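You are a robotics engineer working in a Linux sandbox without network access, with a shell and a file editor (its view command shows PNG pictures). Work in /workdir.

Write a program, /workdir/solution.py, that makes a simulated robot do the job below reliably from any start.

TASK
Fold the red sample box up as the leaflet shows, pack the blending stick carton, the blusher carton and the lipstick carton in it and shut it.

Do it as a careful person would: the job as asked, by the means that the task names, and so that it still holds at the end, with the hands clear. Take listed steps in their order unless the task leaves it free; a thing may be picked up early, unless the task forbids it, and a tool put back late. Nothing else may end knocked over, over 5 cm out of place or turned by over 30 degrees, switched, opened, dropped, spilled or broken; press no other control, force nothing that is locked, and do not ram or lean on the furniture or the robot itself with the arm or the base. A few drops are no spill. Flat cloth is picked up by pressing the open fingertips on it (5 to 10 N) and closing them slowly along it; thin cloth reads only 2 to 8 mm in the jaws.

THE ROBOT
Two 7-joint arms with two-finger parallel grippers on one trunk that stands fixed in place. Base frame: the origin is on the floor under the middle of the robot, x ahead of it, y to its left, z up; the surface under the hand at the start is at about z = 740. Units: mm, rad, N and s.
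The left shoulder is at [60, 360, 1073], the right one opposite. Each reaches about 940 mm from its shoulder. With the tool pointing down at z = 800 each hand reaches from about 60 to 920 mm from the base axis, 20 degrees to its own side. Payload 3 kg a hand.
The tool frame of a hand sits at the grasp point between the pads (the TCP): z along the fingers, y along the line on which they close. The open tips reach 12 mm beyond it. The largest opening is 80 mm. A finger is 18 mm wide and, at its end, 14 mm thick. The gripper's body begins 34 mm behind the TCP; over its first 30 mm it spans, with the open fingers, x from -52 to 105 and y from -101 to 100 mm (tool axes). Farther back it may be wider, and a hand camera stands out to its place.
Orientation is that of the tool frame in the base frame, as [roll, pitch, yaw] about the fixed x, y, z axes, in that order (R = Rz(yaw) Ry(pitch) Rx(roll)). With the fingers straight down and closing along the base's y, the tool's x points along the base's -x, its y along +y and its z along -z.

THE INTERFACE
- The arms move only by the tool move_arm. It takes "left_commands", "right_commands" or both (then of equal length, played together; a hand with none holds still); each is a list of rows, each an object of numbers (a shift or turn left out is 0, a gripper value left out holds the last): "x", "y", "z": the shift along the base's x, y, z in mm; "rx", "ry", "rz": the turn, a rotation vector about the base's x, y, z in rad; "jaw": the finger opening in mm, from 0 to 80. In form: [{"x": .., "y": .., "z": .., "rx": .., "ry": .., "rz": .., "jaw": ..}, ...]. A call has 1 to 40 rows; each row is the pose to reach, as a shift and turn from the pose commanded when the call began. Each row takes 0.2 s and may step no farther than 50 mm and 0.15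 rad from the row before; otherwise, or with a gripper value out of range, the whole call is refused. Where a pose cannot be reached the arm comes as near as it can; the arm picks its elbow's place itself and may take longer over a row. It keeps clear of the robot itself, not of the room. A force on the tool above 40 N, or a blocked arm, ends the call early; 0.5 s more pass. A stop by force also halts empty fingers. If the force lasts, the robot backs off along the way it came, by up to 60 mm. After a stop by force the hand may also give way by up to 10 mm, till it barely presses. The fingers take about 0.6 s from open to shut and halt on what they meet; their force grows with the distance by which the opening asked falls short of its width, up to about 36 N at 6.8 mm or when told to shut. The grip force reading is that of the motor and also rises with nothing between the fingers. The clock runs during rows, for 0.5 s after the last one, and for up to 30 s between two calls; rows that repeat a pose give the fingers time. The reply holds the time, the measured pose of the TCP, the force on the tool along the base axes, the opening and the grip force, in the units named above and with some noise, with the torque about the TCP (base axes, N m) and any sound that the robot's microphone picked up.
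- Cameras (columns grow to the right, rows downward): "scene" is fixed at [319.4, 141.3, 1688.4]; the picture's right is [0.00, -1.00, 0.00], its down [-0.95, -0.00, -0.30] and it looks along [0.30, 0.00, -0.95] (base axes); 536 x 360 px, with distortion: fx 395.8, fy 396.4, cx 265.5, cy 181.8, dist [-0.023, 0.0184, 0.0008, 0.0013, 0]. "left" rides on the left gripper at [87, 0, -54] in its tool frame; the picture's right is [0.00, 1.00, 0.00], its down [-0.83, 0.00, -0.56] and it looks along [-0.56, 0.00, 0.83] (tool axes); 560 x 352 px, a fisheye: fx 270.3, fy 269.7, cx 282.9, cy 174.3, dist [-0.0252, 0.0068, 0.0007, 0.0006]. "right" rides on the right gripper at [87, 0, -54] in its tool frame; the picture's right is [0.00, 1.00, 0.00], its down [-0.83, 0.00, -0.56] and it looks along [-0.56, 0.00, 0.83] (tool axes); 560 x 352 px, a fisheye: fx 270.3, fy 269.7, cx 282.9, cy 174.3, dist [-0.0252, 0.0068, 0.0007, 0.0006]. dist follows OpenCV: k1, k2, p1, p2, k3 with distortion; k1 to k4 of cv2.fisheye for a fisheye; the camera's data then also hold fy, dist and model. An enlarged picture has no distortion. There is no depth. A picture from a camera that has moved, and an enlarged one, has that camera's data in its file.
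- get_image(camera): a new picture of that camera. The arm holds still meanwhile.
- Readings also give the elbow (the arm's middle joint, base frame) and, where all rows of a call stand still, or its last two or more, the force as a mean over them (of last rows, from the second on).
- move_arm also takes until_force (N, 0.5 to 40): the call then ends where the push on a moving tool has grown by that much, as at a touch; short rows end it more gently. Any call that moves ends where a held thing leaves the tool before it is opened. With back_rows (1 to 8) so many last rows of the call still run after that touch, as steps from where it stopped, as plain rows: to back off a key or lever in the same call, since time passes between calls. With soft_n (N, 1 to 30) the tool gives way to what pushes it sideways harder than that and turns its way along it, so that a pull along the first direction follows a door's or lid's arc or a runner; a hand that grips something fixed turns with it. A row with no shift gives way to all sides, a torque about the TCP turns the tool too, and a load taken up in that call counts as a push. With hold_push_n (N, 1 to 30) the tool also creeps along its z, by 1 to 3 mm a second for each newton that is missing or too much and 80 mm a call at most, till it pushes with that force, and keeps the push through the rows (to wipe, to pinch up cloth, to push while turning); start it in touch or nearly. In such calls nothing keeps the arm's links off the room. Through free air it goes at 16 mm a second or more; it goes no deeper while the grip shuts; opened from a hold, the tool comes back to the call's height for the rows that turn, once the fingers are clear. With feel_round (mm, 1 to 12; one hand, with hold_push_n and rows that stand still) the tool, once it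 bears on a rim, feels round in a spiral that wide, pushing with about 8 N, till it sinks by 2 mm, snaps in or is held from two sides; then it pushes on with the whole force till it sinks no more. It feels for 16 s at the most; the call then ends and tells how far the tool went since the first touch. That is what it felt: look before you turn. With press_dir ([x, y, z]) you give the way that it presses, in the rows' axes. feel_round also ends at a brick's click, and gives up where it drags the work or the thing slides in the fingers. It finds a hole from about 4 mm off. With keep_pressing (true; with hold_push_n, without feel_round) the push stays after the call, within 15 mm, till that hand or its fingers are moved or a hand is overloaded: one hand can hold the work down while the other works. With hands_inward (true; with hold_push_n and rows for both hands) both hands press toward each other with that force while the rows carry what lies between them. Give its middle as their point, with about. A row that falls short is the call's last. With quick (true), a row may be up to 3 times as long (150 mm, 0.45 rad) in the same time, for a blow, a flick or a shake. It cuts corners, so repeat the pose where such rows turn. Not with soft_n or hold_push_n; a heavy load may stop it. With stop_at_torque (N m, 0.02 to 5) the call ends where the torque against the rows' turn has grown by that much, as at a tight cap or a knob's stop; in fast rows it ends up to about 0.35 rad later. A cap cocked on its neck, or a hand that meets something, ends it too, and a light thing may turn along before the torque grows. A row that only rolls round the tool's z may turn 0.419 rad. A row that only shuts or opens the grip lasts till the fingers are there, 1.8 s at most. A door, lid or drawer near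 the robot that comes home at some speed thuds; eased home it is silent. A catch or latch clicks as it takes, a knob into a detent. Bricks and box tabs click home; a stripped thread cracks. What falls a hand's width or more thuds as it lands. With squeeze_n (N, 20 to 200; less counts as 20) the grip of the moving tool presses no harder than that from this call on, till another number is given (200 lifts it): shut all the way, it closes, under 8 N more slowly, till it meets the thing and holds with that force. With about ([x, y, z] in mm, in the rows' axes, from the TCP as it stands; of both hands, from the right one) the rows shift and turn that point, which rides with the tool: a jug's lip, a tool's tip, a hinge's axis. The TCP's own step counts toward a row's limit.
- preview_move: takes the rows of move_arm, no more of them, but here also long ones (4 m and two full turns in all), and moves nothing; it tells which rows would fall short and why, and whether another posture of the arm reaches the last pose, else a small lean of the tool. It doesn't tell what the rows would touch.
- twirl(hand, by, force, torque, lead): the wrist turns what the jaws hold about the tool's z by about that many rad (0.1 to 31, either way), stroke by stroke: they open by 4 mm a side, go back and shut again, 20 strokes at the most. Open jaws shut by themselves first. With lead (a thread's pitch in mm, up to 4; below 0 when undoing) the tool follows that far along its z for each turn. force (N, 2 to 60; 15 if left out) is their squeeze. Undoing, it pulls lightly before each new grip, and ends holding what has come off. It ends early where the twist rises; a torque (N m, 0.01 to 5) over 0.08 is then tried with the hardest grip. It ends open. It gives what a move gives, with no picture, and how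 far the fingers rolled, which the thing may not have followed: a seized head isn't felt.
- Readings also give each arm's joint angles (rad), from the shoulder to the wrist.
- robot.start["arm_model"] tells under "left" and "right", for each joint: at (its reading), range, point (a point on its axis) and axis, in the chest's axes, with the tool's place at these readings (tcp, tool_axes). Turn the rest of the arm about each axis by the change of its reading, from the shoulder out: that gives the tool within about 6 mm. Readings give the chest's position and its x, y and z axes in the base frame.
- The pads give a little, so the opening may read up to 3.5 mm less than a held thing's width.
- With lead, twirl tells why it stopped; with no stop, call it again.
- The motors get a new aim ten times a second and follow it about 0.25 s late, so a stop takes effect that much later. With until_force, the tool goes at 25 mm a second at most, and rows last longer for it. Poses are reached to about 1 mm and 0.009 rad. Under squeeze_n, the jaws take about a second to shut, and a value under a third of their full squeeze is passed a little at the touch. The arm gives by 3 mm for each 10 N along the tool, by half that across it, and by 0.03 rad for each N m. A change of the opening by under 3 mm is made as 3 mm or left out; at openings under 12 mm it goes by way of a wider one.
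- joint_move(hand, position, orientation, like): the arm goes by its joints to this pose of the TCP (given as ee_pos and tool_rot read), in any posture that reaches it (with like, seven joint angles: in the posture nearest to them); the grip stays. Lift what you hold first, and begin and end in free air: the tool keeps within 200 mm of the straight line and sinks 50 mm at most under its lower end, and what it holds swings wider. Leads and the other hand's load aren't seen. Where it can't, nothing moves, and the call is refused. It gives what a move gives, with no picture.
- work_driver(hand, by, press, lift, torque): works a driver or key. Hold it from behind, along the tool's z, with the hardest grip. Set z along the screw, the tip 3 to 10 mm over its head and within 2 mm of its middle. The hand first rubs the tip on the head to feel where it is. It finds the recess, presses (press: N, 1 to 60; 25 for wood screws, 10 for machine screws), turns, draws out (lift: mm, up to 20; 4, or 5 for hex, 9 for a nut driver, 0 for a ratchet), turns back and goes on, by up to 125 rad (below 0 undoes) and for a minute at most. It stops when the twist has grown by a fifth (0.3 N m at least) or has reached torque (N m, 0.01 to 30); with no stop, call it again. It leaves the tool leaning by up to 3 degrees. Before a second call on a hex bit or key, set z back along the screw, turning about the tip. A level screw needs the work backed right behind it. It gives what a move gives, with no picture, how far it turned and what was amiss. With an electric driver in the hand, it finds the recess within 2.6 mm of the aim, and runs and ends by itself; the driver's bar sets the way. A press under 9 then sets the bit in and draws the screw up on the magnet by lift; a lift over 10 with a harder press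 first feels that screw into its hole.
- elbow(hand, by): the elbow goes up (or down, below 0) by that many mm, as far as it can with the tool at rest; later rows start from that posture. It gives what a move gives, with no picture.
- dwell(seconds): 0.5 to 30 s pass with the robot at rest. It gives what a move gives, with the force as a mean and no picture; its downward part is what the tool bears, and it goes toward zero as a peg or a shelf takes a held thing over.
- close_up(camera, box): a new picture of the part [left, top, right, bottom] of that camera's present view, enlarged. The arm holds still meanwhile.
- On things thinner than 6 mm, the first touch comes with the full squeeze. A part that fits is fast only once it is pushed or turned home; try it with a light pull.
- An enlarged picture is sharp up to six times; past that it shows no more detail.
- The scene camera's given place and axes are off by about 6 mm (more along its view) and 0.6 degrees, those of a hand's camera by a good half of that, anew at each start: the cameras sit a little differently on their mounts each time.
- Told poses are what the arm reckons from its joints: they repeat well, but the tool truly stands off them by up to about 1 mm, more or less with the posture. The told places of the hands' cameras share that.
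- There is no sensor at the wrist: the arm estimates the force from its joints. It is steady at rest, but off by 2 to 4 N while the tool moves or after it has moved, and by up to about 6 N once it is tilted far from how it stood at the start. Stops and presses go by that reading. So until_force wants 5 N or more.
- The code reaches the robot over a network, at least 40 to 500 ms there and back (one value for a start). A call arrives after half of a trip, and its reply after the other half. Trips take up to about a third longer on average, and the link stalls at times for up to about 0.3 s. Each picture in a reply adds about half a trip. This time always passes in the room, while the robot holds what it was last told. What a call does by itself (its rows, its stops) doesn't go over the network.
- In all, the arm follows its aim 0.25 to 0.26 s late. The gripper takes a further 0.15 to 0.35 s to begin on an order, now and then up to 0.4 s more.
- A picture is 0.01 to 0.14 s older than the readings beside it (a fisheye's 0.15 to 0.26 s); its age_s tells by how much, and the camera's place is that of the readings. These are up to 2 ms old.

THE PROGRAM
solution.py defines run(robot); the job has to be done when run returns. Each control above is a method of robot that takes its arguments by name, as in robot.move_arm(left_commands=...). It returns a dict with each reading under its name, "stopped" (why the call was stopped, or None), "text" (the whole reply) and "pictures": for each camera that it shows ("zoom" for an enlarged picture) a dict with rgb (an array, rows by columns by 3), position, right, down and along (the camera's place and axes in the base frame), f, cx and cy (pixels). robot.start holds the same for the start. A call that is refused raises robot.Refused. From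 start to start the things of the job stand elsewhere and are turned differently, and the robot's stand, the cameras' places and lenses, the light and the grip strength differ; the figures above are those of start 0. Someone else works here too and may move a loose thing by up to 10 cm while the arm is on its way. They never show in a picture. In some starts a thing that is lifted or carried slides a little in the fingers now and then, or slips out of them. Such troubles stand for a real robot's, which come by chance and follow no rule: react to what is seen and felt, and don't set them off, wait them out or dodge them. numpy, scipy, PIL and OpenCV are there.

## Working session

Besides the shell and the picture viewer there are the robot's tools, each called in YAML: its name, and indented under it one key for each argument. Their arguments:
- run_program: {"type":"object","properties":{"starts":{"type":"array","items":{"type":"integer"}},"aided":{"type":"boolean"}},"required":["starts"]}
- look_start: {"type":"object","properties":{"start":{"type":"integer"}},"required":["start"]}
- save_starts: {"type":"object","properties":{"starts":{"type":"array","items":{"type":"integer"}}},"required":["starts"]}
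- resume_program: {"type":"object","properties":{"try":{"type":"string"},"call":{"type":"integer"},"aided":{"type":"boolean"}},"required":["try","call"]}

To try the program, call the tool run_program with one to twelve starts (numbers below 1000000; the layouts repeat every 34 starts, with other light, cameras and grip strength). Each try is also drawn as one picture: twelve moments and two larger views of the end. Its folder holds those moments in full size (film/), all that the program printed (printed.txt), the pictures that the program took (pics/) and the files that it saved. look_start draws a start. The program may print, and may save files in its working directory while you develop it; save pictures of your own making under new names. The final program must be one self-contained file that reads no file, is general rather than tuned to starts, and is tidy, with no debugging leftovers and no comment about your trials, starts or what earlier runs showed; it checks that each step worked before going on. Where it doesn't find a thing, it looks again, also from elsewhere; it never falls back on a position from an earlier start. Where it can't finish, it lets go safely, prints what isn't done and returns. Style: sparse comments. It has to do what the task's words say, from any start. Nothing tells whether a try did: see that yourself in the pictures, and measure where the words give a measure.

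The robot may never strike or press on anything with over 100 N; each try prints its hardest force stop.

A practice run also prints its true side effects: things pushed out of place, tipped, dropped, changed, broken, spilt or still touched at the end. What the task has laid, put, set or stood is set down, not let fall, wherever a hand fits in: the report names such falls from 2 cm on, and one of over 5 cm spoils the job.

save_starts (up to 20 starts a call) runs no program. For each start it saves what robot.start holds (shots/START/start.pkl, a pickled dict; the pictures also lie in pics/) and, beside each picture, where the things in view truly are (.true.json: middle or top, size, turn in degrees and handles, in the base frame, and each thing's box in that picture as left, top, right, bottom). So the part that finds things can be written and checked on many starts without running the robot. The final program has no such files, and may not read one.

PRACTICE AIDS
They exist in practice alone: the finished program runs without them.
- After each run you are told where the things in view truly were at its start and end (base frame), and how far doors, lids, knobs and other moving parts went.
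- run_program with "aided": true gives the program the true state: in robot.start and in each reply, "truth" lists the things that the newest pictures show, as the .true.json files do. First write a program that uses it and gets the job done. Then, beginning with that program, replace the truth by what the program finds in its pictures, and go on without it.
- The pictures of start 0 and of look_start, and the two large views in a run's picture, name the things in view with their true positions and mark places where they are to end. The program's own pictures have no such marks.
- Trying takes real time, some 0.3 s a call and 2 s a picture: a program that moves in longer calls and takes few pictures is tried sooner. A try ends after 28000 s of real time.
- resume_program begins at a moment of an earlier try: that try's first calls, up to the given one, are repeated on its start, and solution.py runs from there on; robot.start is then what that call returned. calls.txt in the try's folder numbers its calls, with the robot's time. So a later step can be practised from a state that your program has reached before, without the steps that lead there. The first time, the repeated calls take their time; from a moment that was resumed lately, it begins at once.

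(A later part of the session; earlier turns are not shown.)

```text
truly, at the start (base frame, mm): red sample box middle [532.0, -33.0, 741.0], turned -62.0 degrees; blending stick carton middle [488.0, 232.0, 750.0], turned 156.0 degrees; red sample box inside top [533.0, -32.0, 743.0], turned -62.0 degrees; blusher carton middle [541.0, -341.0, 749.0], turned -108.0 degrees; lipstick carton middle [613.0, -233.0, 751.0], turned 166.0 degrees; red sample box left back ear middle [548.0, 103.0, 741.0], turned to 0.0 degrees (shut 90.0, open 0.0); red sample box left lid wing middle [620.0, 129.0, 741.0], turned to 0.0 degrees (shut 90.0, open 0.0); gold applicator head middle [507.0, 344.0, 762.0], turned -78.0 degrees; red sample box left side middle [479.0, 67.0, 741.0], turned to 0.0 degrees (shut 90.0, open 0.0); gold applicator head middle [588.0, 347.0, 762.0], turned -96.0 degrees; red sample box right front ear middle [513.0, -170.0, 741.0], turned to -0.0 degrees (shut 90.0, open 0.0); red sample box left front ear middle [408.0, 30.0, 741.0], turned to -0.0 degrees (shut 90.0, open 0.0); gold applicator head middle [505.0, 408.0, 762.0], turned -91.0 degrees; red sample box back wall middle [601.0, 3.0, 741.0], turned to -0.0 degrees (shut 90.0, open 0.0); red sample box lid middle [666.0, 37.0, 741.0], turned to -0.0 degrees (shut 90.0, open 0.0); gold applicator head middle [592.0, 409.0, 762.0], turned -100.0 degrees
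truly, at the end (base frame, mm): red sample box middle [434.0, -79.0, 741.0], turned -2.0 degrees; red sample box inside top [434.0, -77.0, 743.0], turned -2.0 degrees; red sample box wall top middle [431.0, -132.0, 785.0], turned to 80.4 degrees (shut 90.0, open 0.0); red sample box front wall middle [431.0, -136.0, 763.0], turned to 89.4 degrees (shut 90.0, open 0.0); red sample box lid flap middle [432.0, -124.0, 766.0], turned to 85.8 degrees (shut 90.0, open 0.0); red sample box inner wall middle [432.0, -128.0, 765.0], turned to 98.5 degrees (shut 90.0, open 0.0); red sample box lid middle [434.0, -72.0, 784.0], turned to 93.7 degrees (shut 90.0, open 0.0); red sample box left side middle [342.0, -75.0, 763.0], turned to 89.4 degrees (shut 90.0, open 0.0); red sample box right side middle [525.0, -83.0, 763.0], turned to 89.4 degrees (shut 90.0, open 0.0); red sample box back wall middle [436.0, -21.0, 763.0], turned to 87.1 degrees (shut 90.0, open 0.0); gold applicator head middle [507.0, 344.0, 762.0], turned -78.0 degrees; gold applicator head middle [588.0, 347.0, 762.0], turned -96.0 degrees; gold applicator head middle [505.0, 408.0, 762.0], turned -91.0 degrees; gold applicator head middle [592.0, 409.0, 762.0], turned -100.0 degrees; red cap middle [465.0, 504.0, 752.0], turned 0.0 degrees; red cap middle [519.0, 503.0, 752.0], turned 0.0 degrees
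truly, parts that move: red sample box left back ear turns from 90 (shut) to 0 (open) degrees: 0 at the start, -29.5 to 156.3 on the way, 89.3 at the end; red sample box left lid wing turns from 90 (shut) to 0 (open) degrees: 0 at the start, 0 to 162.1 on the way, 96.2 at the end; red sample box left side turns from 90 (shut) to 0 (open) degrees: 0 at the start, -0.1 to 146.9 on the way, 89.4 at the end; red sample box right front ear turns from 90 (shut) to 0 (open) degrees: -0 at the start, -28.2 to 157.8 on the way, 89.5 at the end; red sample box left front ear turns from 90 (shut) to 0 (open) degrees: -0 at the start, -29.5 to 156.3 on the way, 89.5 at the end; red sample box back wall turns from 90 (shut) to 0 (open) degrees: -0 at the start, -2 to 90.6 on the way, 87.1 at the end; red sample box lid turns from 90 (shut) to 0 (open) degrees: -0 at the start, -1 to 93.7 on the way, 93.7 at the end; red sample box right side turns from 90 (shut) to 0 (open) degrees: 0 at the start, 0 to 146.7 on the way, 89.4 at the end

start 3419: the program ran to its end; ended at 1089 s after 645 calls; force stops 0; side effects: none; picture: runs/060_start3419/film.png
truly, at the start (base frame, mm): red sample box middle [654.0, -16.0, 741.0], turned 42.0 degrees; blending stick carton middle [552.0, 291.0, 750.0], turned -78.0 degrees; red sample box inside top [653.0, -14.0, 743.0], turned 42.0 degrees; blusher carton middle [566.0, -210.0, 749.0], turned -6.0 degrees; lipstick carton middle [722.0, -284.0, 751.0], turned -94.0 degrees; red sample box lid flap middle [507.0, 148.0, 741.0], turned to 0.0 degrees (shut 90.0, open 0.0); red sample box lid middle [553.0, 97.0, 741.0], turned to -0.0 degrees (shut 90.0, open 0.0); red sample box left lid wing middle [475.0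, 31.0, 741.0], turned to 0.0 degrees (shut 90.0, open 0.0); red sample box right lid wing middle [627.0, 167.0, 741.0], turned to 0.0 degrees (shut 90.0, open 0.0); red sample box back wall middle [601.0, 43.0, 741.0], turned to -0.0 degrees (shut 90.0, open 0.0); red sample box left front ear middle [623.0, -151.0, 741.0], turned to -0.0 degrees (shut 90.0, open 0.0); red sample box left back ear middle [518.0, -33.0, 741.0], turned to 0.0 degrees (shut 90.0, open 0.0); red sample box right back ear middle [686.0, 118.0, 741.0], turned to 0.0 degrees (shut 90.0, open 0.0); red sample box left side middle [569.0, -91.0, 741.0], turned to 0.0 degrees (shut 90.0, open 0.0); red sample box right side middle [738.0, 60.0, 741.0], turned to 0.0 degrees (shut 90.0, open 0.0); red sample box inner wall middle [739.0, -111.0, 741.0], turned to -0.0 degrees (shut 90.0, open 0.0)
truly, at the end (base frame, mm): red sample box middle [588.0, -82.0, 741.0], turned 0.0 degrees; red sample box inside top [588.0, -80.0, 743.0], turned 0.0 degrees; red sample box wall top middle [589.0, -135.0, 785.0], turned to 80.0 degrees (shut 90.0, open 0.0); red sample box lid flap middle [589.0, -127.0, 767.0], turned to 86.1 degrees (shut 90.0, open 0.0); red sample box front wall middle [589.0, -139.0, 763.0], turned to 89.4 degrees (shut 90.0, open 0.0); red sample box inner wall middle [589.0, -132.0, 765.0], turned to 98.9 degrees (shut 90.0, open 0.0); red sample box lid middle [588.0, -75.0, 784.0], turned to 93.3 degrees (shut 90.0, open 0.0); red sample box left side middle [497.0, -82.0, 763.0], turned to 89.4 degrees (shut 90.0, open 0.0); red sample box right side middle [680.0, -82.0, 763.0], turned to 89.4 degrees (shut 90.0, open 0.0); red sample box back wall middle [588.0, -24.0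, 763.0], turned to 87.1 degrees (shut 90.0, open 0.0); gold applicator head middle [657.0, 344.0, 762.0], turned -78.0 degrees; gold applicator head middle [738.0, 347.0, 762.0], turned -96.0 degrees; gold applicator head middle [655.0, 408.0, 762.0], turned -91.0 degrees; gold applicator head middle [742.0, 409.0, 762.0], turned -100.0 degrees; red cap middle [615.0, 503.0, 752.0], turned 0.0 degrees
truly, parts that move: red sample box lid flap turns from 90 (shut) to 0 (open) degrees: 0 at the start, -0.1 to 109.8 on the way, 86.1 at the end; red sample box lid turns from 90 (shut) to 0 (open) degrees: -0 at the start, -1.6 to 93.3 on the way, 93.3 at the end; red sample box left lid wing turns from 90 (shut) to 0 (open) degrees: 0 at the start, -0.1 to 158.2 on the way, 93.8 at the end; red sample box right lid wing turns from 90 (shut) to 0 (open) degrees: 0 at the start, 0 to 158.9 on the way, 94.2 at the end; red sample box back wall turns from 90 (shut) to 0 (open) degrees: -0 at the start, -2.1 to 90.6 on the way, 87.1 at the end; red sample box left front ear turns from 90 (shut) to 0 (open) degrees: -0 at the start, -27.9 to 157.6 on the way, 89.5 at the end; red sample box left back ear turns from 90 (shut) to 0 (open) degrees: 0 at the start, -27.9 to 156.5 on the way, 89.3 at the end; red sample box right back ear turns from 90 (shut) to 0 (open) degrees: 0 at the start, -23.8 to 155.4 on the way, 89.3 at the end

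start 3420: the program ran to its end; ended at 1262 s after 664 calls; force stops 1, the hardest at 40 N; side effects: none; picture: runs/060_start3420/film.png
truly, at the start (base frame, mm): red sample box middle [598.0, -60.0, 741.0], turned -78.0 degrees; blending stick carton middle [652.0, 233.0, 750.0], turned 21.0 degrees; red sample box inside top [600.0, -60.0, 743.0], turned -78.0 degrees; blusher carton middle [592.0, -286.0, 749.0], turned -71.0 degrees; lipstick carton middle [685.0, -331.0, 751.0], turned -150.0 degrees; red sample box right front ear middle [543.0, -187.0, 741.0], turned to -0.0 degrees (shut 90.0, open 0.0); red sample box left side middle [575.0, 51.0, 741.0], turned to 0.0 degrees (shut 90.0, open 0.0); red sample box left back ear middle [651.0, 66.0, 741.0], turned to 0.0 degrees (shut 90.0, open 0.0); red sample box left front ear middle [496.0, 34.0, 741.0], turned to -0.0 degrees (shut 90.0, open 0.0); red sample box right side middle [621.0, -171.0, 741.0], turned to 0.0 degrees (shut 90.0, open 0.0); red sample box left lid wing middle [728.0, 72.0, 741.0], turned to 0.0 degrees (shut 90.0, open 0.0); gold applicator head middle [557.0, 294.0, 762.0], turned -78.0 degrees; gold applicator head middle [638.0, 297.0, 762.0], turned -96.0 degrees; red sample box back wall middle [675.0, -44.0, 741.0], turned to -0.0 degrees (shut 90.0, open 0.0); red sample box front wall middle [521.0, -76.0, 741.0], turned to -0.0 degrees (shut 90.0, open 0.0); red sample box right back ear middle [697.0, -155.0, 741.0], turned to 0.0 degrees (shut 90.0, open 0.0)
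truly, at the end (base frame, mm): red sample box middle [489.0, -128.0, 741.0], turned 0.0 degrees; red sample box inside top [489.0, -127.0, 743.0], turned 0.0 degrees; red sample box wall top middle [488.0, -182.0, 785.0], turned to 80.4 degrees (shut 90.0, open 0.0); red sample box lid flap middle [488.0, -174.0, 766.0], turned to 86.1 degrees (shut 90.0, open 0.0); red sample box front wall middle [488.0, -185.0, 763.0], turned to 89.4 degrees (shut 90.0, open 0.0); red sample box inner wall middle [488.0, -178.0, 765.0], turned to 98.5 degrees (shut 90.0, open 0.0); red sample box lid middle [489.0, -121.0, 784.0], turned to 93.3 degrees (shut 90.0, open 0.0); red sample box right side middle [580.0, -129.0, 763.0], turned to 89.4 degrees (shut 90.0, open 0.0); red sample box left side middle [397.0, -128.0, 763.0], turned to 89.4 degrees (shut 90.0, open 0.0); red sample box back wall middle [489.0, -71.0, 763.0], turned to 87.1 degrees (shut 90.0, open 0.0); gold applicator head middle [557.0, 294.0, 762.0], turned -78.0 degrees; gold applicator head middle [638.0, 297.0, 762.0], turned -96.0 degrees; gold applicator head middle [555.0, 358.0, 762.0], turned -91.0 degrees; gold applicator head middle [642.0, 359.0, 762.0], turned -100.0 degrees; red cap middle [515.0, 454.0, 752.0], turned 0.0 degrees; red cap middle [569.0, 453.0, 752.0], turned 0.0 degrees
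truly, parts that move: red sample box right front ear turns from 90 (shut) to 0 (open) degrees: -0 at the start, -18.6 to 154.9 on the way, 89.5 at the end; red sample box left side turns from 90 (shut) to 0 (open) degrees: 0 at the start, -0.6 to 148.2 on the way, 89.4 at the end; red sample box left back ear turns from 90 (shut) to 0 (open) degrees: 0 at the start, -35.1 to 155.2 on the way, 89.3 at the end; red sample box left front ear turns from 90 (shut) to 0 (open) degrees: -0 at the start, -35.2 to 158 on the way, 89.5 at the end; red sample box right side turns from 90 (shut) to 0 (open) degrees: 0 at the start, 0 to 142.7 on the way, 89.4 at the end; red sample box left lid wing turns from 90 (shut) to 0 (open) degrees: 0 at the start, 0 to 158.4 on the way, 94.1 at the end; red sample box back wall turns from 90 (shut) to 0 (open) degrees: -0 at the start, -2.1 to 90.6 on the way, 87.1 at the end; red sample box front wall turns from 90 (shut) to 0 (open) degrees: -0 at the start, -0.1 to 90.9 on the way, 89.4 at the end

start 3421: the program ran to its end; ended at 1047 s after 646 calls; force stops 0; side effects: none; picture: runs/060_start3421/film.png
truly, at the start (base frame, mm): red sample box middle [570.0, -33.0, 741.0], turned 24.0 degrees; blending stick carton middle [454.0, 285.0, 750.0], turned -43.0 degrees; red sample box inside top [569.0, -31.0, 743.0], turned 24.0 degrees; blusher carton middle [513.0, -333.0, 749.0], turned -160.0 degrees; lipstick carton middle [471.0, -194.0, 751.0], turned -25.0 degrees; red sample box right lid wing middle [600.0, 150.0, 741.0], turned to 0.0 degrees (shut 90.0, open 0.0); red sample box lid middle [508.0, 105.0, 741.0], turned to -0.0 degrees (shut 90.0, open 0.0); red sample box lid flap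 middle [479.0, 168.0, 741.0], turned to 0.0 degrees (shut 90.0, open 0.0); red sample box right back ear middle [641.0, 85.0, 741.0], turned to 0.0 degrees (shut 90.0, open 0.0); red sample box back wall middle [538.0, 39.0, 741.0], turned to -0.0 degrees (shut 90.0, open 0.0); gold applicator head middle [557.0, 344.0, 762.0], turned -78.0 degrees; gold applicator head middle [638.0, 347.0, 762.0], turned -96.0 degrees; red sample box left lid wing middle [413.0, 65.0, 741.0], turned to 0.0 degrees (shut 90.0, open 0.0); red sample box right side middle [673.0, 14.0, 741.0], turned to 0.0 degrees (shut 90.0, open 0.0); red sample box left back ear middle [435.0, -8.0, 741.0], turned to 0.0 degrees (shut 90.0, open 0.0); gold applicator head middle [555.0, 408.0, 762.0], turned -91.0 degrees
truly, at the end (base frame, mm): red sample box inside top [487.0, -78.0, 743.0], turned -1.0 degrees; red sample box wall top middle [486.0, -133.0, 785.0], turned to 84.0 degrees (shut 90.0, open 0.0); red sample box lid flap middle [486.0, -125.0, 769.0], turned to 87.0 degrees (shut 90.0, open 0.0); red sample box front wall middle [486.0, -137.0, 763.0], turned to 89.3 degrees (shut 90.0, open 0.0); red sample box inner wall middle [486.0, -130.0, 764.0], turned to 95.0 degrees (shut 90.0, open 0.0); red sample box lid middle [487.0, -73.0, 785.0], turned to 92.3 degrees (shut 90.0, open 0.0); red sample box left lid wing middle [401.0, -74.0, 770.0], turned to 94.7 degrees (shut 90.0, open 0.0); red sample box left side middle [395.0, -79.0, 763.0], turned to 89.4 degrees (shut 90.0, open 0.0); red sample box right side middle [578.0, -81.0, 763.0], turned to 89.4 degrees (shut 90.0, open 0.0); red sample box back wall middle [487.0, -22.0, 763.0], turned to 87.0 degrees (shut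 90.0, open 0.0); gold applicator head middle [557.0, 344.0, 762.0], turned -78.0 degrees; gold applicator head middle [638.0, 347.0, 762.0], turned -96.0 degrees; gold applicator head middle [555.0, 408.0, 762.0], turned -91.0 degrees; gold applicator head middle [642.0, 409.0, 762.0], turned -100.0 degrees; red cap middle [515.0, 504.0, 752.0], turned 0.0 degrees; red cap middle [569.0, 503.0, 752.0], turned 0.0 degrees
truly, parts that move: red sample box right lid wing turns from 90 (shut) to 0 (open) degrees: 0 at the start, 0 to 160.2 on the way, 95 at the end; red sample box lid turns from 90 (shut) to 0 (open) degrees: -0 at the start, -1 to 92.9 on the way, 92.3 at the end; red sample box lid flap turns from 90 (shut) to 0 (open) degrees: 0 at the start, -0.1 to 112 on the way, 87 at the end; red sample box right back ear turns from 90 (shut) to 0 (open) degrees: 0 at the start, -26.2 to 154.1 on the way, 89.3 at the end; red sample box back wall turns from 90 (shut) to 0 (open) degrees: -0 at the start, -2.5 to 90.6 on the way, 87 at the end; red sample box left lid wing turns from 90 (shut) to 0 (open) degrees: 0 at the start, 0 to 159.6 on the way, 94.7 at the end; red sample box right side turns from 90 (shut) to 0 (open) degrees: 0 at the start, 0 to 145.4 on the way, 89.4 at the end; red sample box left back ear turns from 90 (shut) to 0 (open) degrees: 0 at the start, -27.9 to 157.7 on the way, 89.3 at the end

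start 3423: the program ran to its end; ended at 1130 s after 706 calls; force stops 0; side effects: none; picture: runs/060_start3423/film.png
truly, at the start (base frame, mm): red sample box middle [665.0, 64.0, 741.0], turned 105.0 degrees; blending stick carton middle [639.0, 273.0, 750.0], turned -24.0 degrees; red sample box inside top [663.0, 63.0, 743.0], turned 105.0 degrees; blusher carton middle [596.0, -298.0, 749.0], turned -131.0 degrees; lipstick carton middle [867.0, -182.0, 751.0], turned 155.0 degrees; red sample box right lid wing middle [489.0, 122.0, 741.0], turned to 0.0 degrees (shut 90.0, open 0.0); red sample box right back ear middle [560.0, 152.0, 741.0], turned to 0.0 degrees (shut 90.0, open 0.0); red sample box right side middle [635.0, 173.0, 741.0], turned to 0.0 degrees (shut 90.0, open 0.0); red sample box lid middle [519.0, 23.0, 741.0], turned to -0.0 degrees (shut 90.0, open 0.0); red sample box back wall middle [589.0, 43.0, 741.0], turned to -0.0 degrees (shut 90.0, open 0.0); red sample box left lid wing middle [544.0, -76.0, 741.0], turned to 0.0 degrees (shut 90.0, open 0.0); red sample box lid flap middle [453.0, 5.0, 741.0], turned to -0.0 degrees (shut 90.0, open 0.0); red sample box left back ear middle [620.0, -66.0, 741.0], turned to 0.0 degrees (shut 90.0, open 0.0); red sample box right front ear middle [712.0, 194.0, 741.0], turned to -0.0 degrees (shut 90.0, open 0.0); gold applicator head middle [657.0, 344.0, 762.0], turned -78.0 degrees; red sample box front wall middle [740.0, 84.0, 741.0], turned to -0.0 degrees (shut 90.0, open 0.0)
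truly, at the end (base frame, mm): red sample box inside top [587.0, -85.0, 743.0], turned 0.0 degrees; red sample box wall top middle [587.0, -140.0, 785.0], turned to 80.3 degrees (shut 90.0, open 0.0); red sample box front wall middle [587.0, -144.0, 763.0], turned to 89.4 degrees (shut 90.0, open 0.0); red sample box inner wall middle [587.0, -136.0, 765.0], turned to 98.6 degrees (shut 90.0, open 0.0); red sample box lid middle [587.0, -81.0, 782.0], turned to 93.1 degrees (shut 90.0, open 0.0); red sample box left side middle [495.0, -86.0, 763.0], turned to 89.4 degrees (shut 90.0, open 0.0); red sample box right side middle [679.0, -87.0, 763.0], turned to 89.4 degrees (shut 90.0, open 0.0); red sample box back wall middle [587.0, -30.0, 763.0], turned to 89.4 degrees (shut 90.0, open 0.0); gold applicator head middle [657.0, 344.0, 762.0], turned -78.0 degrees; gold applicator head middle [738.0, 347.0, 762.0], turned -96.0 degrees; gold applicator head middle [655.0, 409.0, 762.0], turned -91.0 degrees; gold applicator head middle [742.0, 409.0, 762.0], turned -100.0 degrees
truly, parts that move: red sample box right lid wing turns from 90 (shut) to 0 (open) degrees: 0 at the start, 0 to 158.9 on the way, 94.2 at the end; red sample box right back ear turns from 90 (shut) to 0 (open) degrees: 0 at the start, -20.3 to 155.7 on the way, 89.5 at the end; red sample box right side turns from 90 (shut) to 0 (open) degrees: 0 at the start, 0 to 143.3 on the way, 89.4 at the end; red sample box lid turns from 90 (shut) to 0 (open) degrees: -0 at the start, -1.1 to 93.1 on the way, 93.1 at the end; red sample box back wall turns from 90 (shut) to 0 (open) degrees: -0 at the start, -1.7 to 90.6 on the way, 89.4 at the end; red sample box left lid wing turns from 90 (shut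) to 0 (open) degrees: 0 at the start, 0 to 150.9 on the way, 89.3 at the end; red sample box lid flap turns from 90 (shut) to 0 (open) degrees: -0 at the start, -0.1 to 108.8 on the way, 86.9 at the end; red sample box left back ear turns from 90 (shut) to 0 (open) degrees: 0 at the start, -26.4 to 158.2 on the way, 89.5 at the end

start 3424: the program ran to its end; ended at 584 s after 352 calls; force stops 1, the hardest at 40 N; side effects: none; picture: runs/060_start3424/film.png
truly, at the start (base frame, mm): red sample box middle [552.0, -77.0, 741.0], turned 139.0 degrees; blending stick carton middle [397.0, 124.0, 750.0], turned -147.0 degrees; red sample box inside top [551.0, -78.0, 743.0], turned 139.0 degrees; blusher carton middle [628.0, -266.0, 749.0], turned 110.0 degrees; lipstick carton middle [657.0, -391.0, 751.0], turned -64.0 degrees; red sample box right front ear middle [520.0, 58.0, 741.0], turned to -0.0 degrees (shut 90.0, open 0.0); red sample box right side middle [467.0, -2.0, 741.0], turned to 0.0 degrees (shut 90.0, open 0.0); red sample box right back ear middle [416.0, -61.0, 741.0], turned to 0.0 degrees (shut 90.0, open 0.0); red sample box front wall middle [604.0, -18.0, 741.0], turned to -0.0 degrees (shut 90.0, open 0.0); red sample box wall top middle [620.0, 1.0, 741.0], turned to -0.0 degrees (shut 90.0, open 0.0); red sample box inner wall middle [636.0, 19.0, 741.0], turned to 0.0 degrees (shut 90.0, open 0.0); red sample box back wall middle [500.0, -136.0, 741.0], turned to -0.0 degrees (shut 90.0, open 0.0); red sample box right lid wing middle [374.0, -125.0, 741.0], turned to 0.0 degrees (shut 90.0, open 0.0); red sample box lid middle [452.0, -191.0, 741.0], turned to -0.0 degrees (shut 90.0, open 0.0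); red sample box left lid wing middle [528.0, -260.0, 741.0], turned to 0.0 degrees (shut 90.0, open 0.0); red sample box left front ear middle [690.0, -91.0, 741.0], turned to -0.0 degrees (shut 90.0, open 0.0)
truly, at the end (base frame, mm): red sample box middle [431.0, -122.0, 741.0], turned 2.0 degrees; blending stick carton middle [537.0, 194.0, 750.0], turned 90.0 degrees; red sample box inside top [431.0, -121.0, 743.0], turned 2.0 degrees; blusher carton middle [664.0, -269.0, 749.0], turned 90.0 degrees; lipstick carton middle [657.0, -391.0, 751.0], turned -64.0 degrees; red sample box right front ear middle [499.0, -174.0, 765.0], turned to 89.7 degrees (shut 90.0, open 0.0); red sample box left front ear middle [335.0, -205.0, 763.0], turned to -12.4 degrees (shut 90.0, open 0.0); red sample box wall top middle [435.0, -226.0, 742.0], turned to 0.3 degrees (shut 90.0, open 0.0); red sample box inner wall middle [435.0, -250.0, 742.0], turned to 0.0 degrees (shut 90.0, open 0.0); red sample box front wall middle [434.0, -201.0, 742.0], turned to 0.1 degrees (shut 90.0, open 0.0); red sample box lid flap middle [424.0, 97.0, 742.0], turned to 0.2 degrees (shut 90.0, open 0.0); red sample box left side middle [339.0, -125.0, 763.0], turned to 86.7 degrees (shut 90.0, open 0.0); red sample box lid middle [426.0, 29.0, 742.0], turned to 0.0 degrees (shut 90.0, open 0.0); red sample box right side middle [524.0, -119.0, 763.0], turned to 85.6 degrees (shut 90.0, open 0.0); red sample box right back ear middle [526.0, -42.0, 763.0], turned to -9.4 degrees (shut 90.0, open 0.0); red sample box right lid wing middle [529.0, 35.0, 742.0], turned to 0.2 degrees (shut 90.0, open 0.0)
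truly, parts that move: red sample box right front ear turns from 90 (shut) to 0 (open) degrees: -0 at the start, -24.2 to 156.7 on the way, 89.7 at the end; red sample box right side turns from 90 (shut) to 0 (open) degrees: 0 at the start, 0 to 144.7 on the way, 85.6 at the end; red sample box right back ear turns from 90 (shut) to 0 (open) degrees: 0 at the start, -24.1 to 0.2 on the way, -9.4 at the end; red sample box front wall turns from 90 (shut) to 0 (open) degrees: -0 at the start, -0 to 0.1 on the way, 0.1 at the end; red sample box wall top turns from 90 (shut) to 0 (open) degrees: -0 at the start, -0 to 0.4 on the way, 0.3 at the end; red sample box inner wall turns from 90 (shut) to 0 (open) degrees: 0 at the start, 0 to 0 on the way, 0 at the end; red sample box back wall turns from 90 (shut) to 0 (open) degrees: -0 at the start, -0.1 to 0.1 on the way, 0 at the end; red sample box right lid wing turns from 90 (shut) to 0 (open) degrees: 0 at the start, 0 to 0.2 on the way, 0.2 at the end
Not done: fold the box, pack the cartons, shut the box (the front ear would not stay in place).

start 3425: the program ran to its end; ended at 1240 s after 701 calls; force stops 0; side effects: none; picture: runs/060_start3425/film.png
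truly, at the start (base frame, mm): red sample box middle [630.0, 118.0, 741.0], turned -142.0 degrees; blending stick carton middle [751.0, 290.0, 750.0], turned 166.0 degrees; red sample box inside top [631.0, 116.0, 743.0], turned -142.0 degrees; blusher carton middle [554.0, -105.0, 749.0], turned -146.0 degrees; lipstick carton middle [637.0, -177.0, 751.0], turned 100.0 degrees; red sample box inner wall middle [551.0, 217.0, 741.0], turned to 0.0 degrees (shut 90.0, open 0.0); red sample box wall top middle [566.0, 198.0, 741.0], turned to -0.0 degrees (shut 90.0, open 0.0); red sample box left front ear middle [669.0, 251.0, 741.0], turned to -0.0 degrees (shut 90.0, open 0.0); red sample box front wall middle [581.0, 179.0, 741.0], turned to -0.0 degrees (shut 90.0, open 0.0); gold applicator head middle [557.0, 494.0, 762.0], turned -78.0 degrees; gold applicator head middle [638.0, 497.0, 762.0], turned -96.0 degrees; red sample box right lid wing middle [646.0, -67.0, 741.0], turned to 0.0 degrees (shut 90.0, open 0.0); red sample box right back ear middle [590.0, -13.0, 741.0], turned to 0.0 degrees (shut 90.0, open 0.0); red sample box left side middle [719.0, 188.0, 741.0], turned to 0.0 degrees (shut 90.0, open 0.0); red sample box right front ear middle [492.0, 110.0, 741.0], turned to -0.0 degrees (shut 90.0, open 0.0); gold applicator head middle [555.0, 558.0, 762.0], turned -91.0 degrees
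truly, at the end (base frame, mm): red sample box middle [483.0, -70.0, 741.0], turned -3.0 degrees; red sample box inside top [483.0, -69.0, 743.0], turned -3.0 degrees; red sample box wall top middle [481.0, -124.0, 785.0], turned to 80.7 degrees (shut 90.0, open 0.0); red sample box front wall middle [480.0, -127.0, 763.0], turned to 89.4 degrees (shut 90.0, open 0.0); red sample box inner wall middle [481.0, -120.0, 764.0], turned to 98.2 degrees (shut 90.0, open 0.0); red sample box lid flap middle [481.0, -116.0, 765.0], turned to 85.4 degrees (shut 90.0, open 0.0); red sample box lid middle [483.0, -63.0, 783.0], turned to 94.1 degrees (shut 90.0, open 0.0); red sample box left side middle [391.0, -66.0, 763.0], turned to 89.4 degrees (shut 90.0, open 0.0); red sample box right side middle [575.0, -75.0, 763.0], turned to 89.4 degrees (shut 90.0, open 0.0); red sample box back wall middle [486.0, -13.0, 763.0], turned to 87.1 degrees (shut 90.0, open 0.0); gold applicator head middle [557.0, 494.0, 762.0], turned -78.0 degrees
truly, parts that move: red sample box inner wall turns from 90 (shut) to 0 (open) degrees: 0 at the start, 0 to 107.8 on the way, 98.2 at the end; red sample box wall top turns from 90 (shut) to 0 (open) degrees: -0 at the start, -0 to 98 on the way, 80.7 at the end; red sample box left front ear turns from 90 (shut) to 0 (open) degrees: -0 at the start, -27.9 to 156.5 on the way, 89.5 at the end; red sample box front wall turns from 90 (shut) to 0 (open) degrees: -0 at the start, -0.1 to 90.8 on the way, 89.4 at the end; red sample box right lid wing turns from 90 (shut) to 0 (open) degrees: 0 at the start, 0 to 159.6 on the way, 94.6 at the end; red sample box right back ear turns from 90 (shut) to 0 (open) degrees: 0 at the start, -27.5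 to 155.5 on the way, 89.3 at the end; red sample box left side turns from 90 (shut) to 0 (open) degrees: 0 at the start, -0.6 to 146.6 on the way, 89.4 at the end; red sample box right front ear turns from 90 (shut) to 0 (open) degrees: -0 at the start, -27.5 to 157.5 on the way, 89.5 at the end

start 3427: the program ran to its end; ended at 1046 s after 645 calls; force stops 0; side effects: none; picture: runs/060_start3427/film.png
truly, at the start (base frame, mm): red sample box middle [696.0, -138.0, 741.0], turned 5.0 degrees; blending stick carton middle [468.0, 167.0, 750.0], turned -91.0 degrees; red sample box inside top [696.0, -136.0, 743.0], turned 5.0 degrees; blusher carton middle [447.0, -40.0, 749.0], turned -106.0 degrees; lipstick carton middle [466.0, -142.0, 751.0], turned 55.0 degrees; gold applicator head middle [557.0, 344.0, 762.0], turned -78.0 degrees; red sample box lid flap middle [677.0, 81.0, 741.0], turned to 0.0 degrees (shut 90.0, open 0.0); gold applicator head middle [638.0, 347.0, 762.0], turned -96.0 degrees; red sample box left lid wing middle [581.0, 7.0, 741.0], turned to 0.0 degrees (shut 90.0, open 0.0); red sample box left front ear middle [590.0, -227.0, 741.0], turned to -0.0 degrees (shut 90.0, open 0.0); gold applicator head middle [555.0, 408.0, 762.0], turned -91.0 degrees; red sample box lid middle [683.0, 13.0, 741.0], turned to -0.0 degrees (shut 90.0, open 0.0); gold applicator head middle [642.0, 409.0, 762.0], turned -100.0 degrees; red sample box left side middle [583.0, -147.0, 741.0], turned to 0.0 degrees (shut 90.0, open 0.0); red sample box inner wall middle [707.0, -265.0, 741.0], turned to 0.0 degrees (shut 90.0, open 0.0); red sample box wall top middle [705.0, -241.0, 741.0], turned to -0.0 degrees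 (shut 90.0, open 0.0)
truly, at the end (base frame, mm): red sample box middle [477.0, -76.0, 741.0], turned -3.0 degrees; red sample box inside top [478.0, -75.0, 743.0], turned -3.0 degrees; red sample box wall top middle [475.0, -130.0, 785.0], turned to 81.0 degrees (shut 90.0, open 0.0); red sample box lid flap middle [475.0, -122.0, 767.0], turned to 86.4 degrees (shut 90.0, open 0.0); red sample box front wall middle [475.0, -133.0, 763.0], turned to 89.4 degrees (shut 90.0, open 0.0); red sample box inner wall middle [475.0, -126.0, 764.0], turned to 98.0 degrees (shut 90.0, open 0.0); red sample box lid middle [478.0, -69.0, 784.0], turned to 93.0 degrees (shut 90.0, open 0.0); red sample box left side middle [386.0, -72.0, 763.0], turned to 89.4 degrees (shut 90.0, open 0.0); red sample box right side middle [569.0, -81.0, 763.0], turned to 89.4 degrees (shut 90.0, open 0.0); red sample box back wall middle [480.0, -19.0, 763.0], turned to 87.1 degrees (shut 90.0, open 0.0); gold applicator head middle [557.0, 344.0, 762.0], turned -78.0 degrees; gold applicator head middle [638.0, 347.0, 762.0], turned -96.0 degrees; gold applicator head middle [555.0, 408.0, 762.0], turned -91.0 degrees; gold applicator head middle [642.0, 409.0, 762.0], turned -100.0 degrees; red cap middle [515.0, 504.0, 752.0], turned 0.0 degrees; red cap middle [569.0, 503.0, 752.0], turned 0.0 degrees
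truly, parts that move: red sample box lid flap turns from 90 (shut) to 0 (open) degrees: 0 at the start, -0.1 to 108.8 on the way, 86.4 at the end; red sample box left lid wing turns from 90 (shut) to 0 (open) degrees: 0 at the start, 0 to 162.4 on the way, 96.4 at the end; red sample box left front ear turns from 90 (shut) to 0 (open) degrees: -0 at the start, -27.9 to 157.7 on the way, 89.5 at the end; red sample box lid turns from 90 (shut) to 0 (open) degrees: -0 at the start, -0.4 to 93 on the way, 93 at the end; red sample box left side turns from 90 (shut) to 0 (open) degrees: 0 at the start, -0.5 to 146.5 on the way, 89.4 at the end; red sample box inner wall turns from 90 (shut) to 0 (open) degrees: 0 at the start, 0 to 108.9 on the way, 98 at the end; red sample box wall top turns from 90 (shut) to 0 (open) degrees: -0 at the start, -0 to 98.7 on the way, 81 at the end; red sample box left back ear turns from 90 (shut) to 0 (open) degrees: 0 at the start, -27.9 to 157 on the way, 89.3 at the end

start 3430: the program ran to its end; ended at 1119 s after 652 calls; force stops 0; side effects: none; picture: runs/060_start3430/film.png
truly, at the start (base frame, mm): red sample box middle [597.0, -58.0, 741.0], turned -93.0 degrees; blending stick carton middle [604.0, 255.0, 750.0], turned -19.0 degrees; red sample box inside top [599.0, -58.0, 743.0], turned -93.0 degrees; blusher carton middle [673.0, -306.0, 749.0], turned -168.0 degrees; lipstick carton middle [579.0, -345.0, 751.0], turned 42.0 degrees; red sample box left front ear middle [523.0, 59.0, 741.0], turned to -0.0 degrees (shut 90.0, open 0.0); red sample box inner wall middle [470.0, -52.0, 741.0], turned to -0.0 degrees (shut 90.0, open 0.0); red sample box wall top middle [494.0,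 -53.0, 741.0], turned to -0.0 degrees (shut 90.0, open 0.0); red sample box front wall middle [519.0, -54.0, 741.0], turned to -0.0 degrees (shut 90.0, open 0.0); red sample box left side middle [603.0, 55.0, 741.0], turned to 0.0 degrees (shut 90.0, open 0.0); red sample box right side middle [592.0, -171.0, 741.0], turned to 0.0 degrees (shut 90.0, open 0.0); red sample box right front ear middle [511.0, -167.0, 741.0], turned to -0.0 degrees (shut 90.0, open 0.0); red sample box right back ear middle [669.0, -175.0, 741.0], turned to 0.0 degrees (shut 90.0, open 0.0); red sample box left back ear middle [680.0, 51.0, 741.0], turned to 0.0 degrees (shut 90.0, open 0.0); red sample box right lid wing middle [746.0, -168.0, 741.0], turned to 0.0 degrees (shut 90.0, open 0.0); red sample box back wall middle [675.0, -62.0, 741.0], turned to -0.0 degrees (shut 90.0, open 0.0)
truly, at the end (base frame, mm): red sample box inside top [537.0, -79.0, 743.0], turned -1.0 degrees; red sample box wall top middle [535.0, -134.0, 785.0], turned to 79.6 degrees (shut 90.0, open 0.0); red sample box front wall middle [535.0, -137.0, 763.0], turned to 89.4 degrees (shut 90.0, open 0.0); red sample box inner wall middle [535.0, -130.0, 765.0], turned to 99.3 degrees (shut 90.0, open 0.0); red sample box lid middle [537.0, -75.0, 782.0], turned to 92.9 degrees (shut 90.0, open 0.0); red sample box left side middle [445.0, -78.0, 763.0], turned to 89.4 degrees (shut 90.0, open 0.0); red sample box right side middle [628.0, -83.0, 763.0], turned to 89.4 degrees (shut 90.0, open 0.0); red sample box back wall middle [538.0, -24.0, 763.0], turned to 89.6 degrees (shut 90.0, open 0.0); gold applicator head middle [607.0, 344.0, 762.0], turned -78.0 degrees; gold applicator head middle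 [688.0, 347.0, 762.0], turned -96.0 degrees; gold applicator head middle [605.0, 408.0, 762.0], turned -91.0 degrees; gold applicator head middle [692.0, 409.0, 762.0], turned -100.0 degrees; red cap middle [565.0, 504.0, 752.0], turned 0.0 degrees; red cap middle [619.0, 503.0, 752.0], turned 0.0 degrees
truly, parts that move: red sample box left front ear turns from 90 (shut) to 0 (open) degrees: -0 at the start, -26 to 158.3 on the way, 89.5 at the end; red sample box inner wall turns from 90 (shut) to 0 (open) degrees: -0 at the start, -0 to 109 on the way, 99.3 at the end; red sample box wall top turns from 90 (shut) to 0 (open) degrees: -0 at the start, -0 to 98.8 on the way, 79.6 at the end; red sample box front wall turns from 90 (shut) to 0 (open) degrees: -0 at the start, -0.1 to 91 on the way, 89.4 at the end; red sample box left side turns from 90 (shut) to 0 (open) degrees: 0 at the start, -0.5 to 145.3 on the way, 89.4 at the end; red sample box right side turns from 90 (shut) to 0 (open) degrees: 0 at the start, 0 to 142.2 on the way, 89.4 at the end; red sample box right front ear turns from 90 (shut) to 0 (open) degrees: -0 at the start, -17.3 to 158.7 on the way, 89.5 at the end; red sample box right back ear turns from 90 (shut) to 0 (open) degrees: 0 at the start, -17.3 to 155.5 on the way, 89.5 at the end
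```

```bash
cd /workdir && ls runs | tail -15 && ls runs/060_start3424 && cat runs/060_start3424/printed.txt && wc -l runs/060_start3424/calls.txt && tail -150 runs/060_start3424/calls.txt | cut -c1-200
```

```text
059_start114
059_start115
059_start116
060_start3400
060_start3413
060_start3414
060_start3416
060_start3419
060_start3420
060_start3421
060_start3423
060_start3424
060_start3425
060_start3427
060_start3430
calls.txt
film
film.png
pics
printed.txt
solution.py
Not done: fold the box, pack the cartons, shut the box (the front ear would not stay in place).
348 runs/060_start3424/calls.txt
199 331.7 s move_arm
200 333.3 s move_arm
201 334.5 s joint_move
202 335.7 s move_arm
203 336.8 s joint_move
204 338.7 s move_arm
205 341.9 s move_arm
206 343.2 s move_arm
207 344.8 s move_arm
208 346.3 s move_arm
209 347.9 s move_arm
210 349.5 s move_arm
211 351.4 s move_arm
212 353.2 s move_arm
213 354.8 s move_arm
214 359.3 s move_arm
215 368.1 s dwell
216 370.5 s move_arm
217 372.6 s move_arm
218 374.4 s move_arm
219 376.3 s move_arm
220 377.6 s dwell
221 378.0 s get_image
222 378.6 s get_image
223 383.4 s move_arm
224 384.8 s joint_move
225 386.0 s move_arm
226 387.1 s joint_move
227 388.5 s move_arm
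228 389.9 s move_arm
229 391.6 s move_arm
230 392.6 s joint_move
231 393.9 s move_arm
232 395.1 s joint_move
233 396.3 s move_arm
234 402.5 s move_arm
235 406.4 s dwell
236 408.8 s move_arm
237 410.1 s move_arm
238 411.5 s move_arm
239 413.0 s move_arm
240 414.6 s move_arm
241 415.9 s dwell
242 416.3 s get_image
243 416.8 s get_image
244 420.5 s move_arm
245 421.8 s joint_move
246 423.1 s move_arm
247 424.1 s joint_move
248 425.6 s move_arm
249 427.0 s move_arm
250 429.2 s move_arm
251 430.8 s move_arm
252 432.2 s move_arm
253 433.5 s move_arm
254 435.7 s move_arm
255 437.3 s move_arm
256 439.4 s move_arm
257 440.7 s dwell
258 441.1 s get_image
259 441.6 s get_image
260 445.3 s move_arm
261 446.4 s joint_move
262 447.7 s move_arm
263 448.7 s joint_move
264 450.3 s move_arm
265 451.9 s move_arm
266 453.8 s move_arm
267 455.2 s move_arm
268 456.6 s move_arm
269 458.1 s move_arm
270 460.5 s move_arm
271 462.0 s move_arm
272 463.8 s move_arm
273 465.1 s dwell
274 465.5 s get_image
275 466.0 s get_image
276 469.1 s move_arm
277 471.6 s move_arm
278 472.7 s move_arm
279 474.5 s joint_move
280 475.6 s move_arm
281 477.1 s joint_move
282 478.5 s dwell
283 478.8 s get_image
284 480.3 s dwell
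285 480.7 s get_image
286 481.2 s get_image
287 483.6 s move_arm
288 484.9 s dwell
289 485.3 s get_image
290 485.8 s get_image
291 489.0 s move_arm
292 490.4 s dwell
293 490.7 s get_image
294 491.2 s get_image
295 499.2 s move_arm
296 500.5 s dwell
297 500.9 s get_image
298 501.4 s get_image
299 503.6 s move_arm
300 505.9 s joint_move
301 507.1 s move_arm
302 508.2 s joint_move
303 509.8 s move_arm
304 511.3 s move_arm
305 514.4 s move_arm
306 515.8 s move_arm
307 517.2 s move_arm
308 518.7 s move_arm
309 520.9 s move_arm
310 522.4 s move_arm
311 524.8 s move_arm
312 526.1 s dwell
313 526.5 s get_image
314 527.0 s get_image
315 530.5 s move_arm
316 532.7 s joint_move
317 533.9 s move_arm
318 535.5 s joint_move
319 538.0 s move_arm
320 539.7 s joint_move
321 540.9 s move_arm
322 542.2 s joint_move
323 543.7 s move_arm
324 545.1 s move_arm
325 547.2 s move_arm
326 548.7 s move_arm
327 550.5 s move_arm
328 552.3 s move_arm
329 553.7 s dwell
330 554.0 s get_image
331 554.6 s get_image
332 556.9 s move_arm
333 558.4 s joint_move
334 559.6 s move_arm
335 560.7 s joint_move
336 562.3 s move_arm
337 563.7 s move_arm
338 566.1 s move_arm
339 567.4 s move_arm
340 568.7 s move_arm
341 569.9 s move_arm
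342 572.2 s move_arm
343 574.4 s move_arm
344 576.8 s move_arm
345 578.1 s dwell
346 578.4 s get_image
347 579.0 s get_image
348 584.0 s move_arm
```

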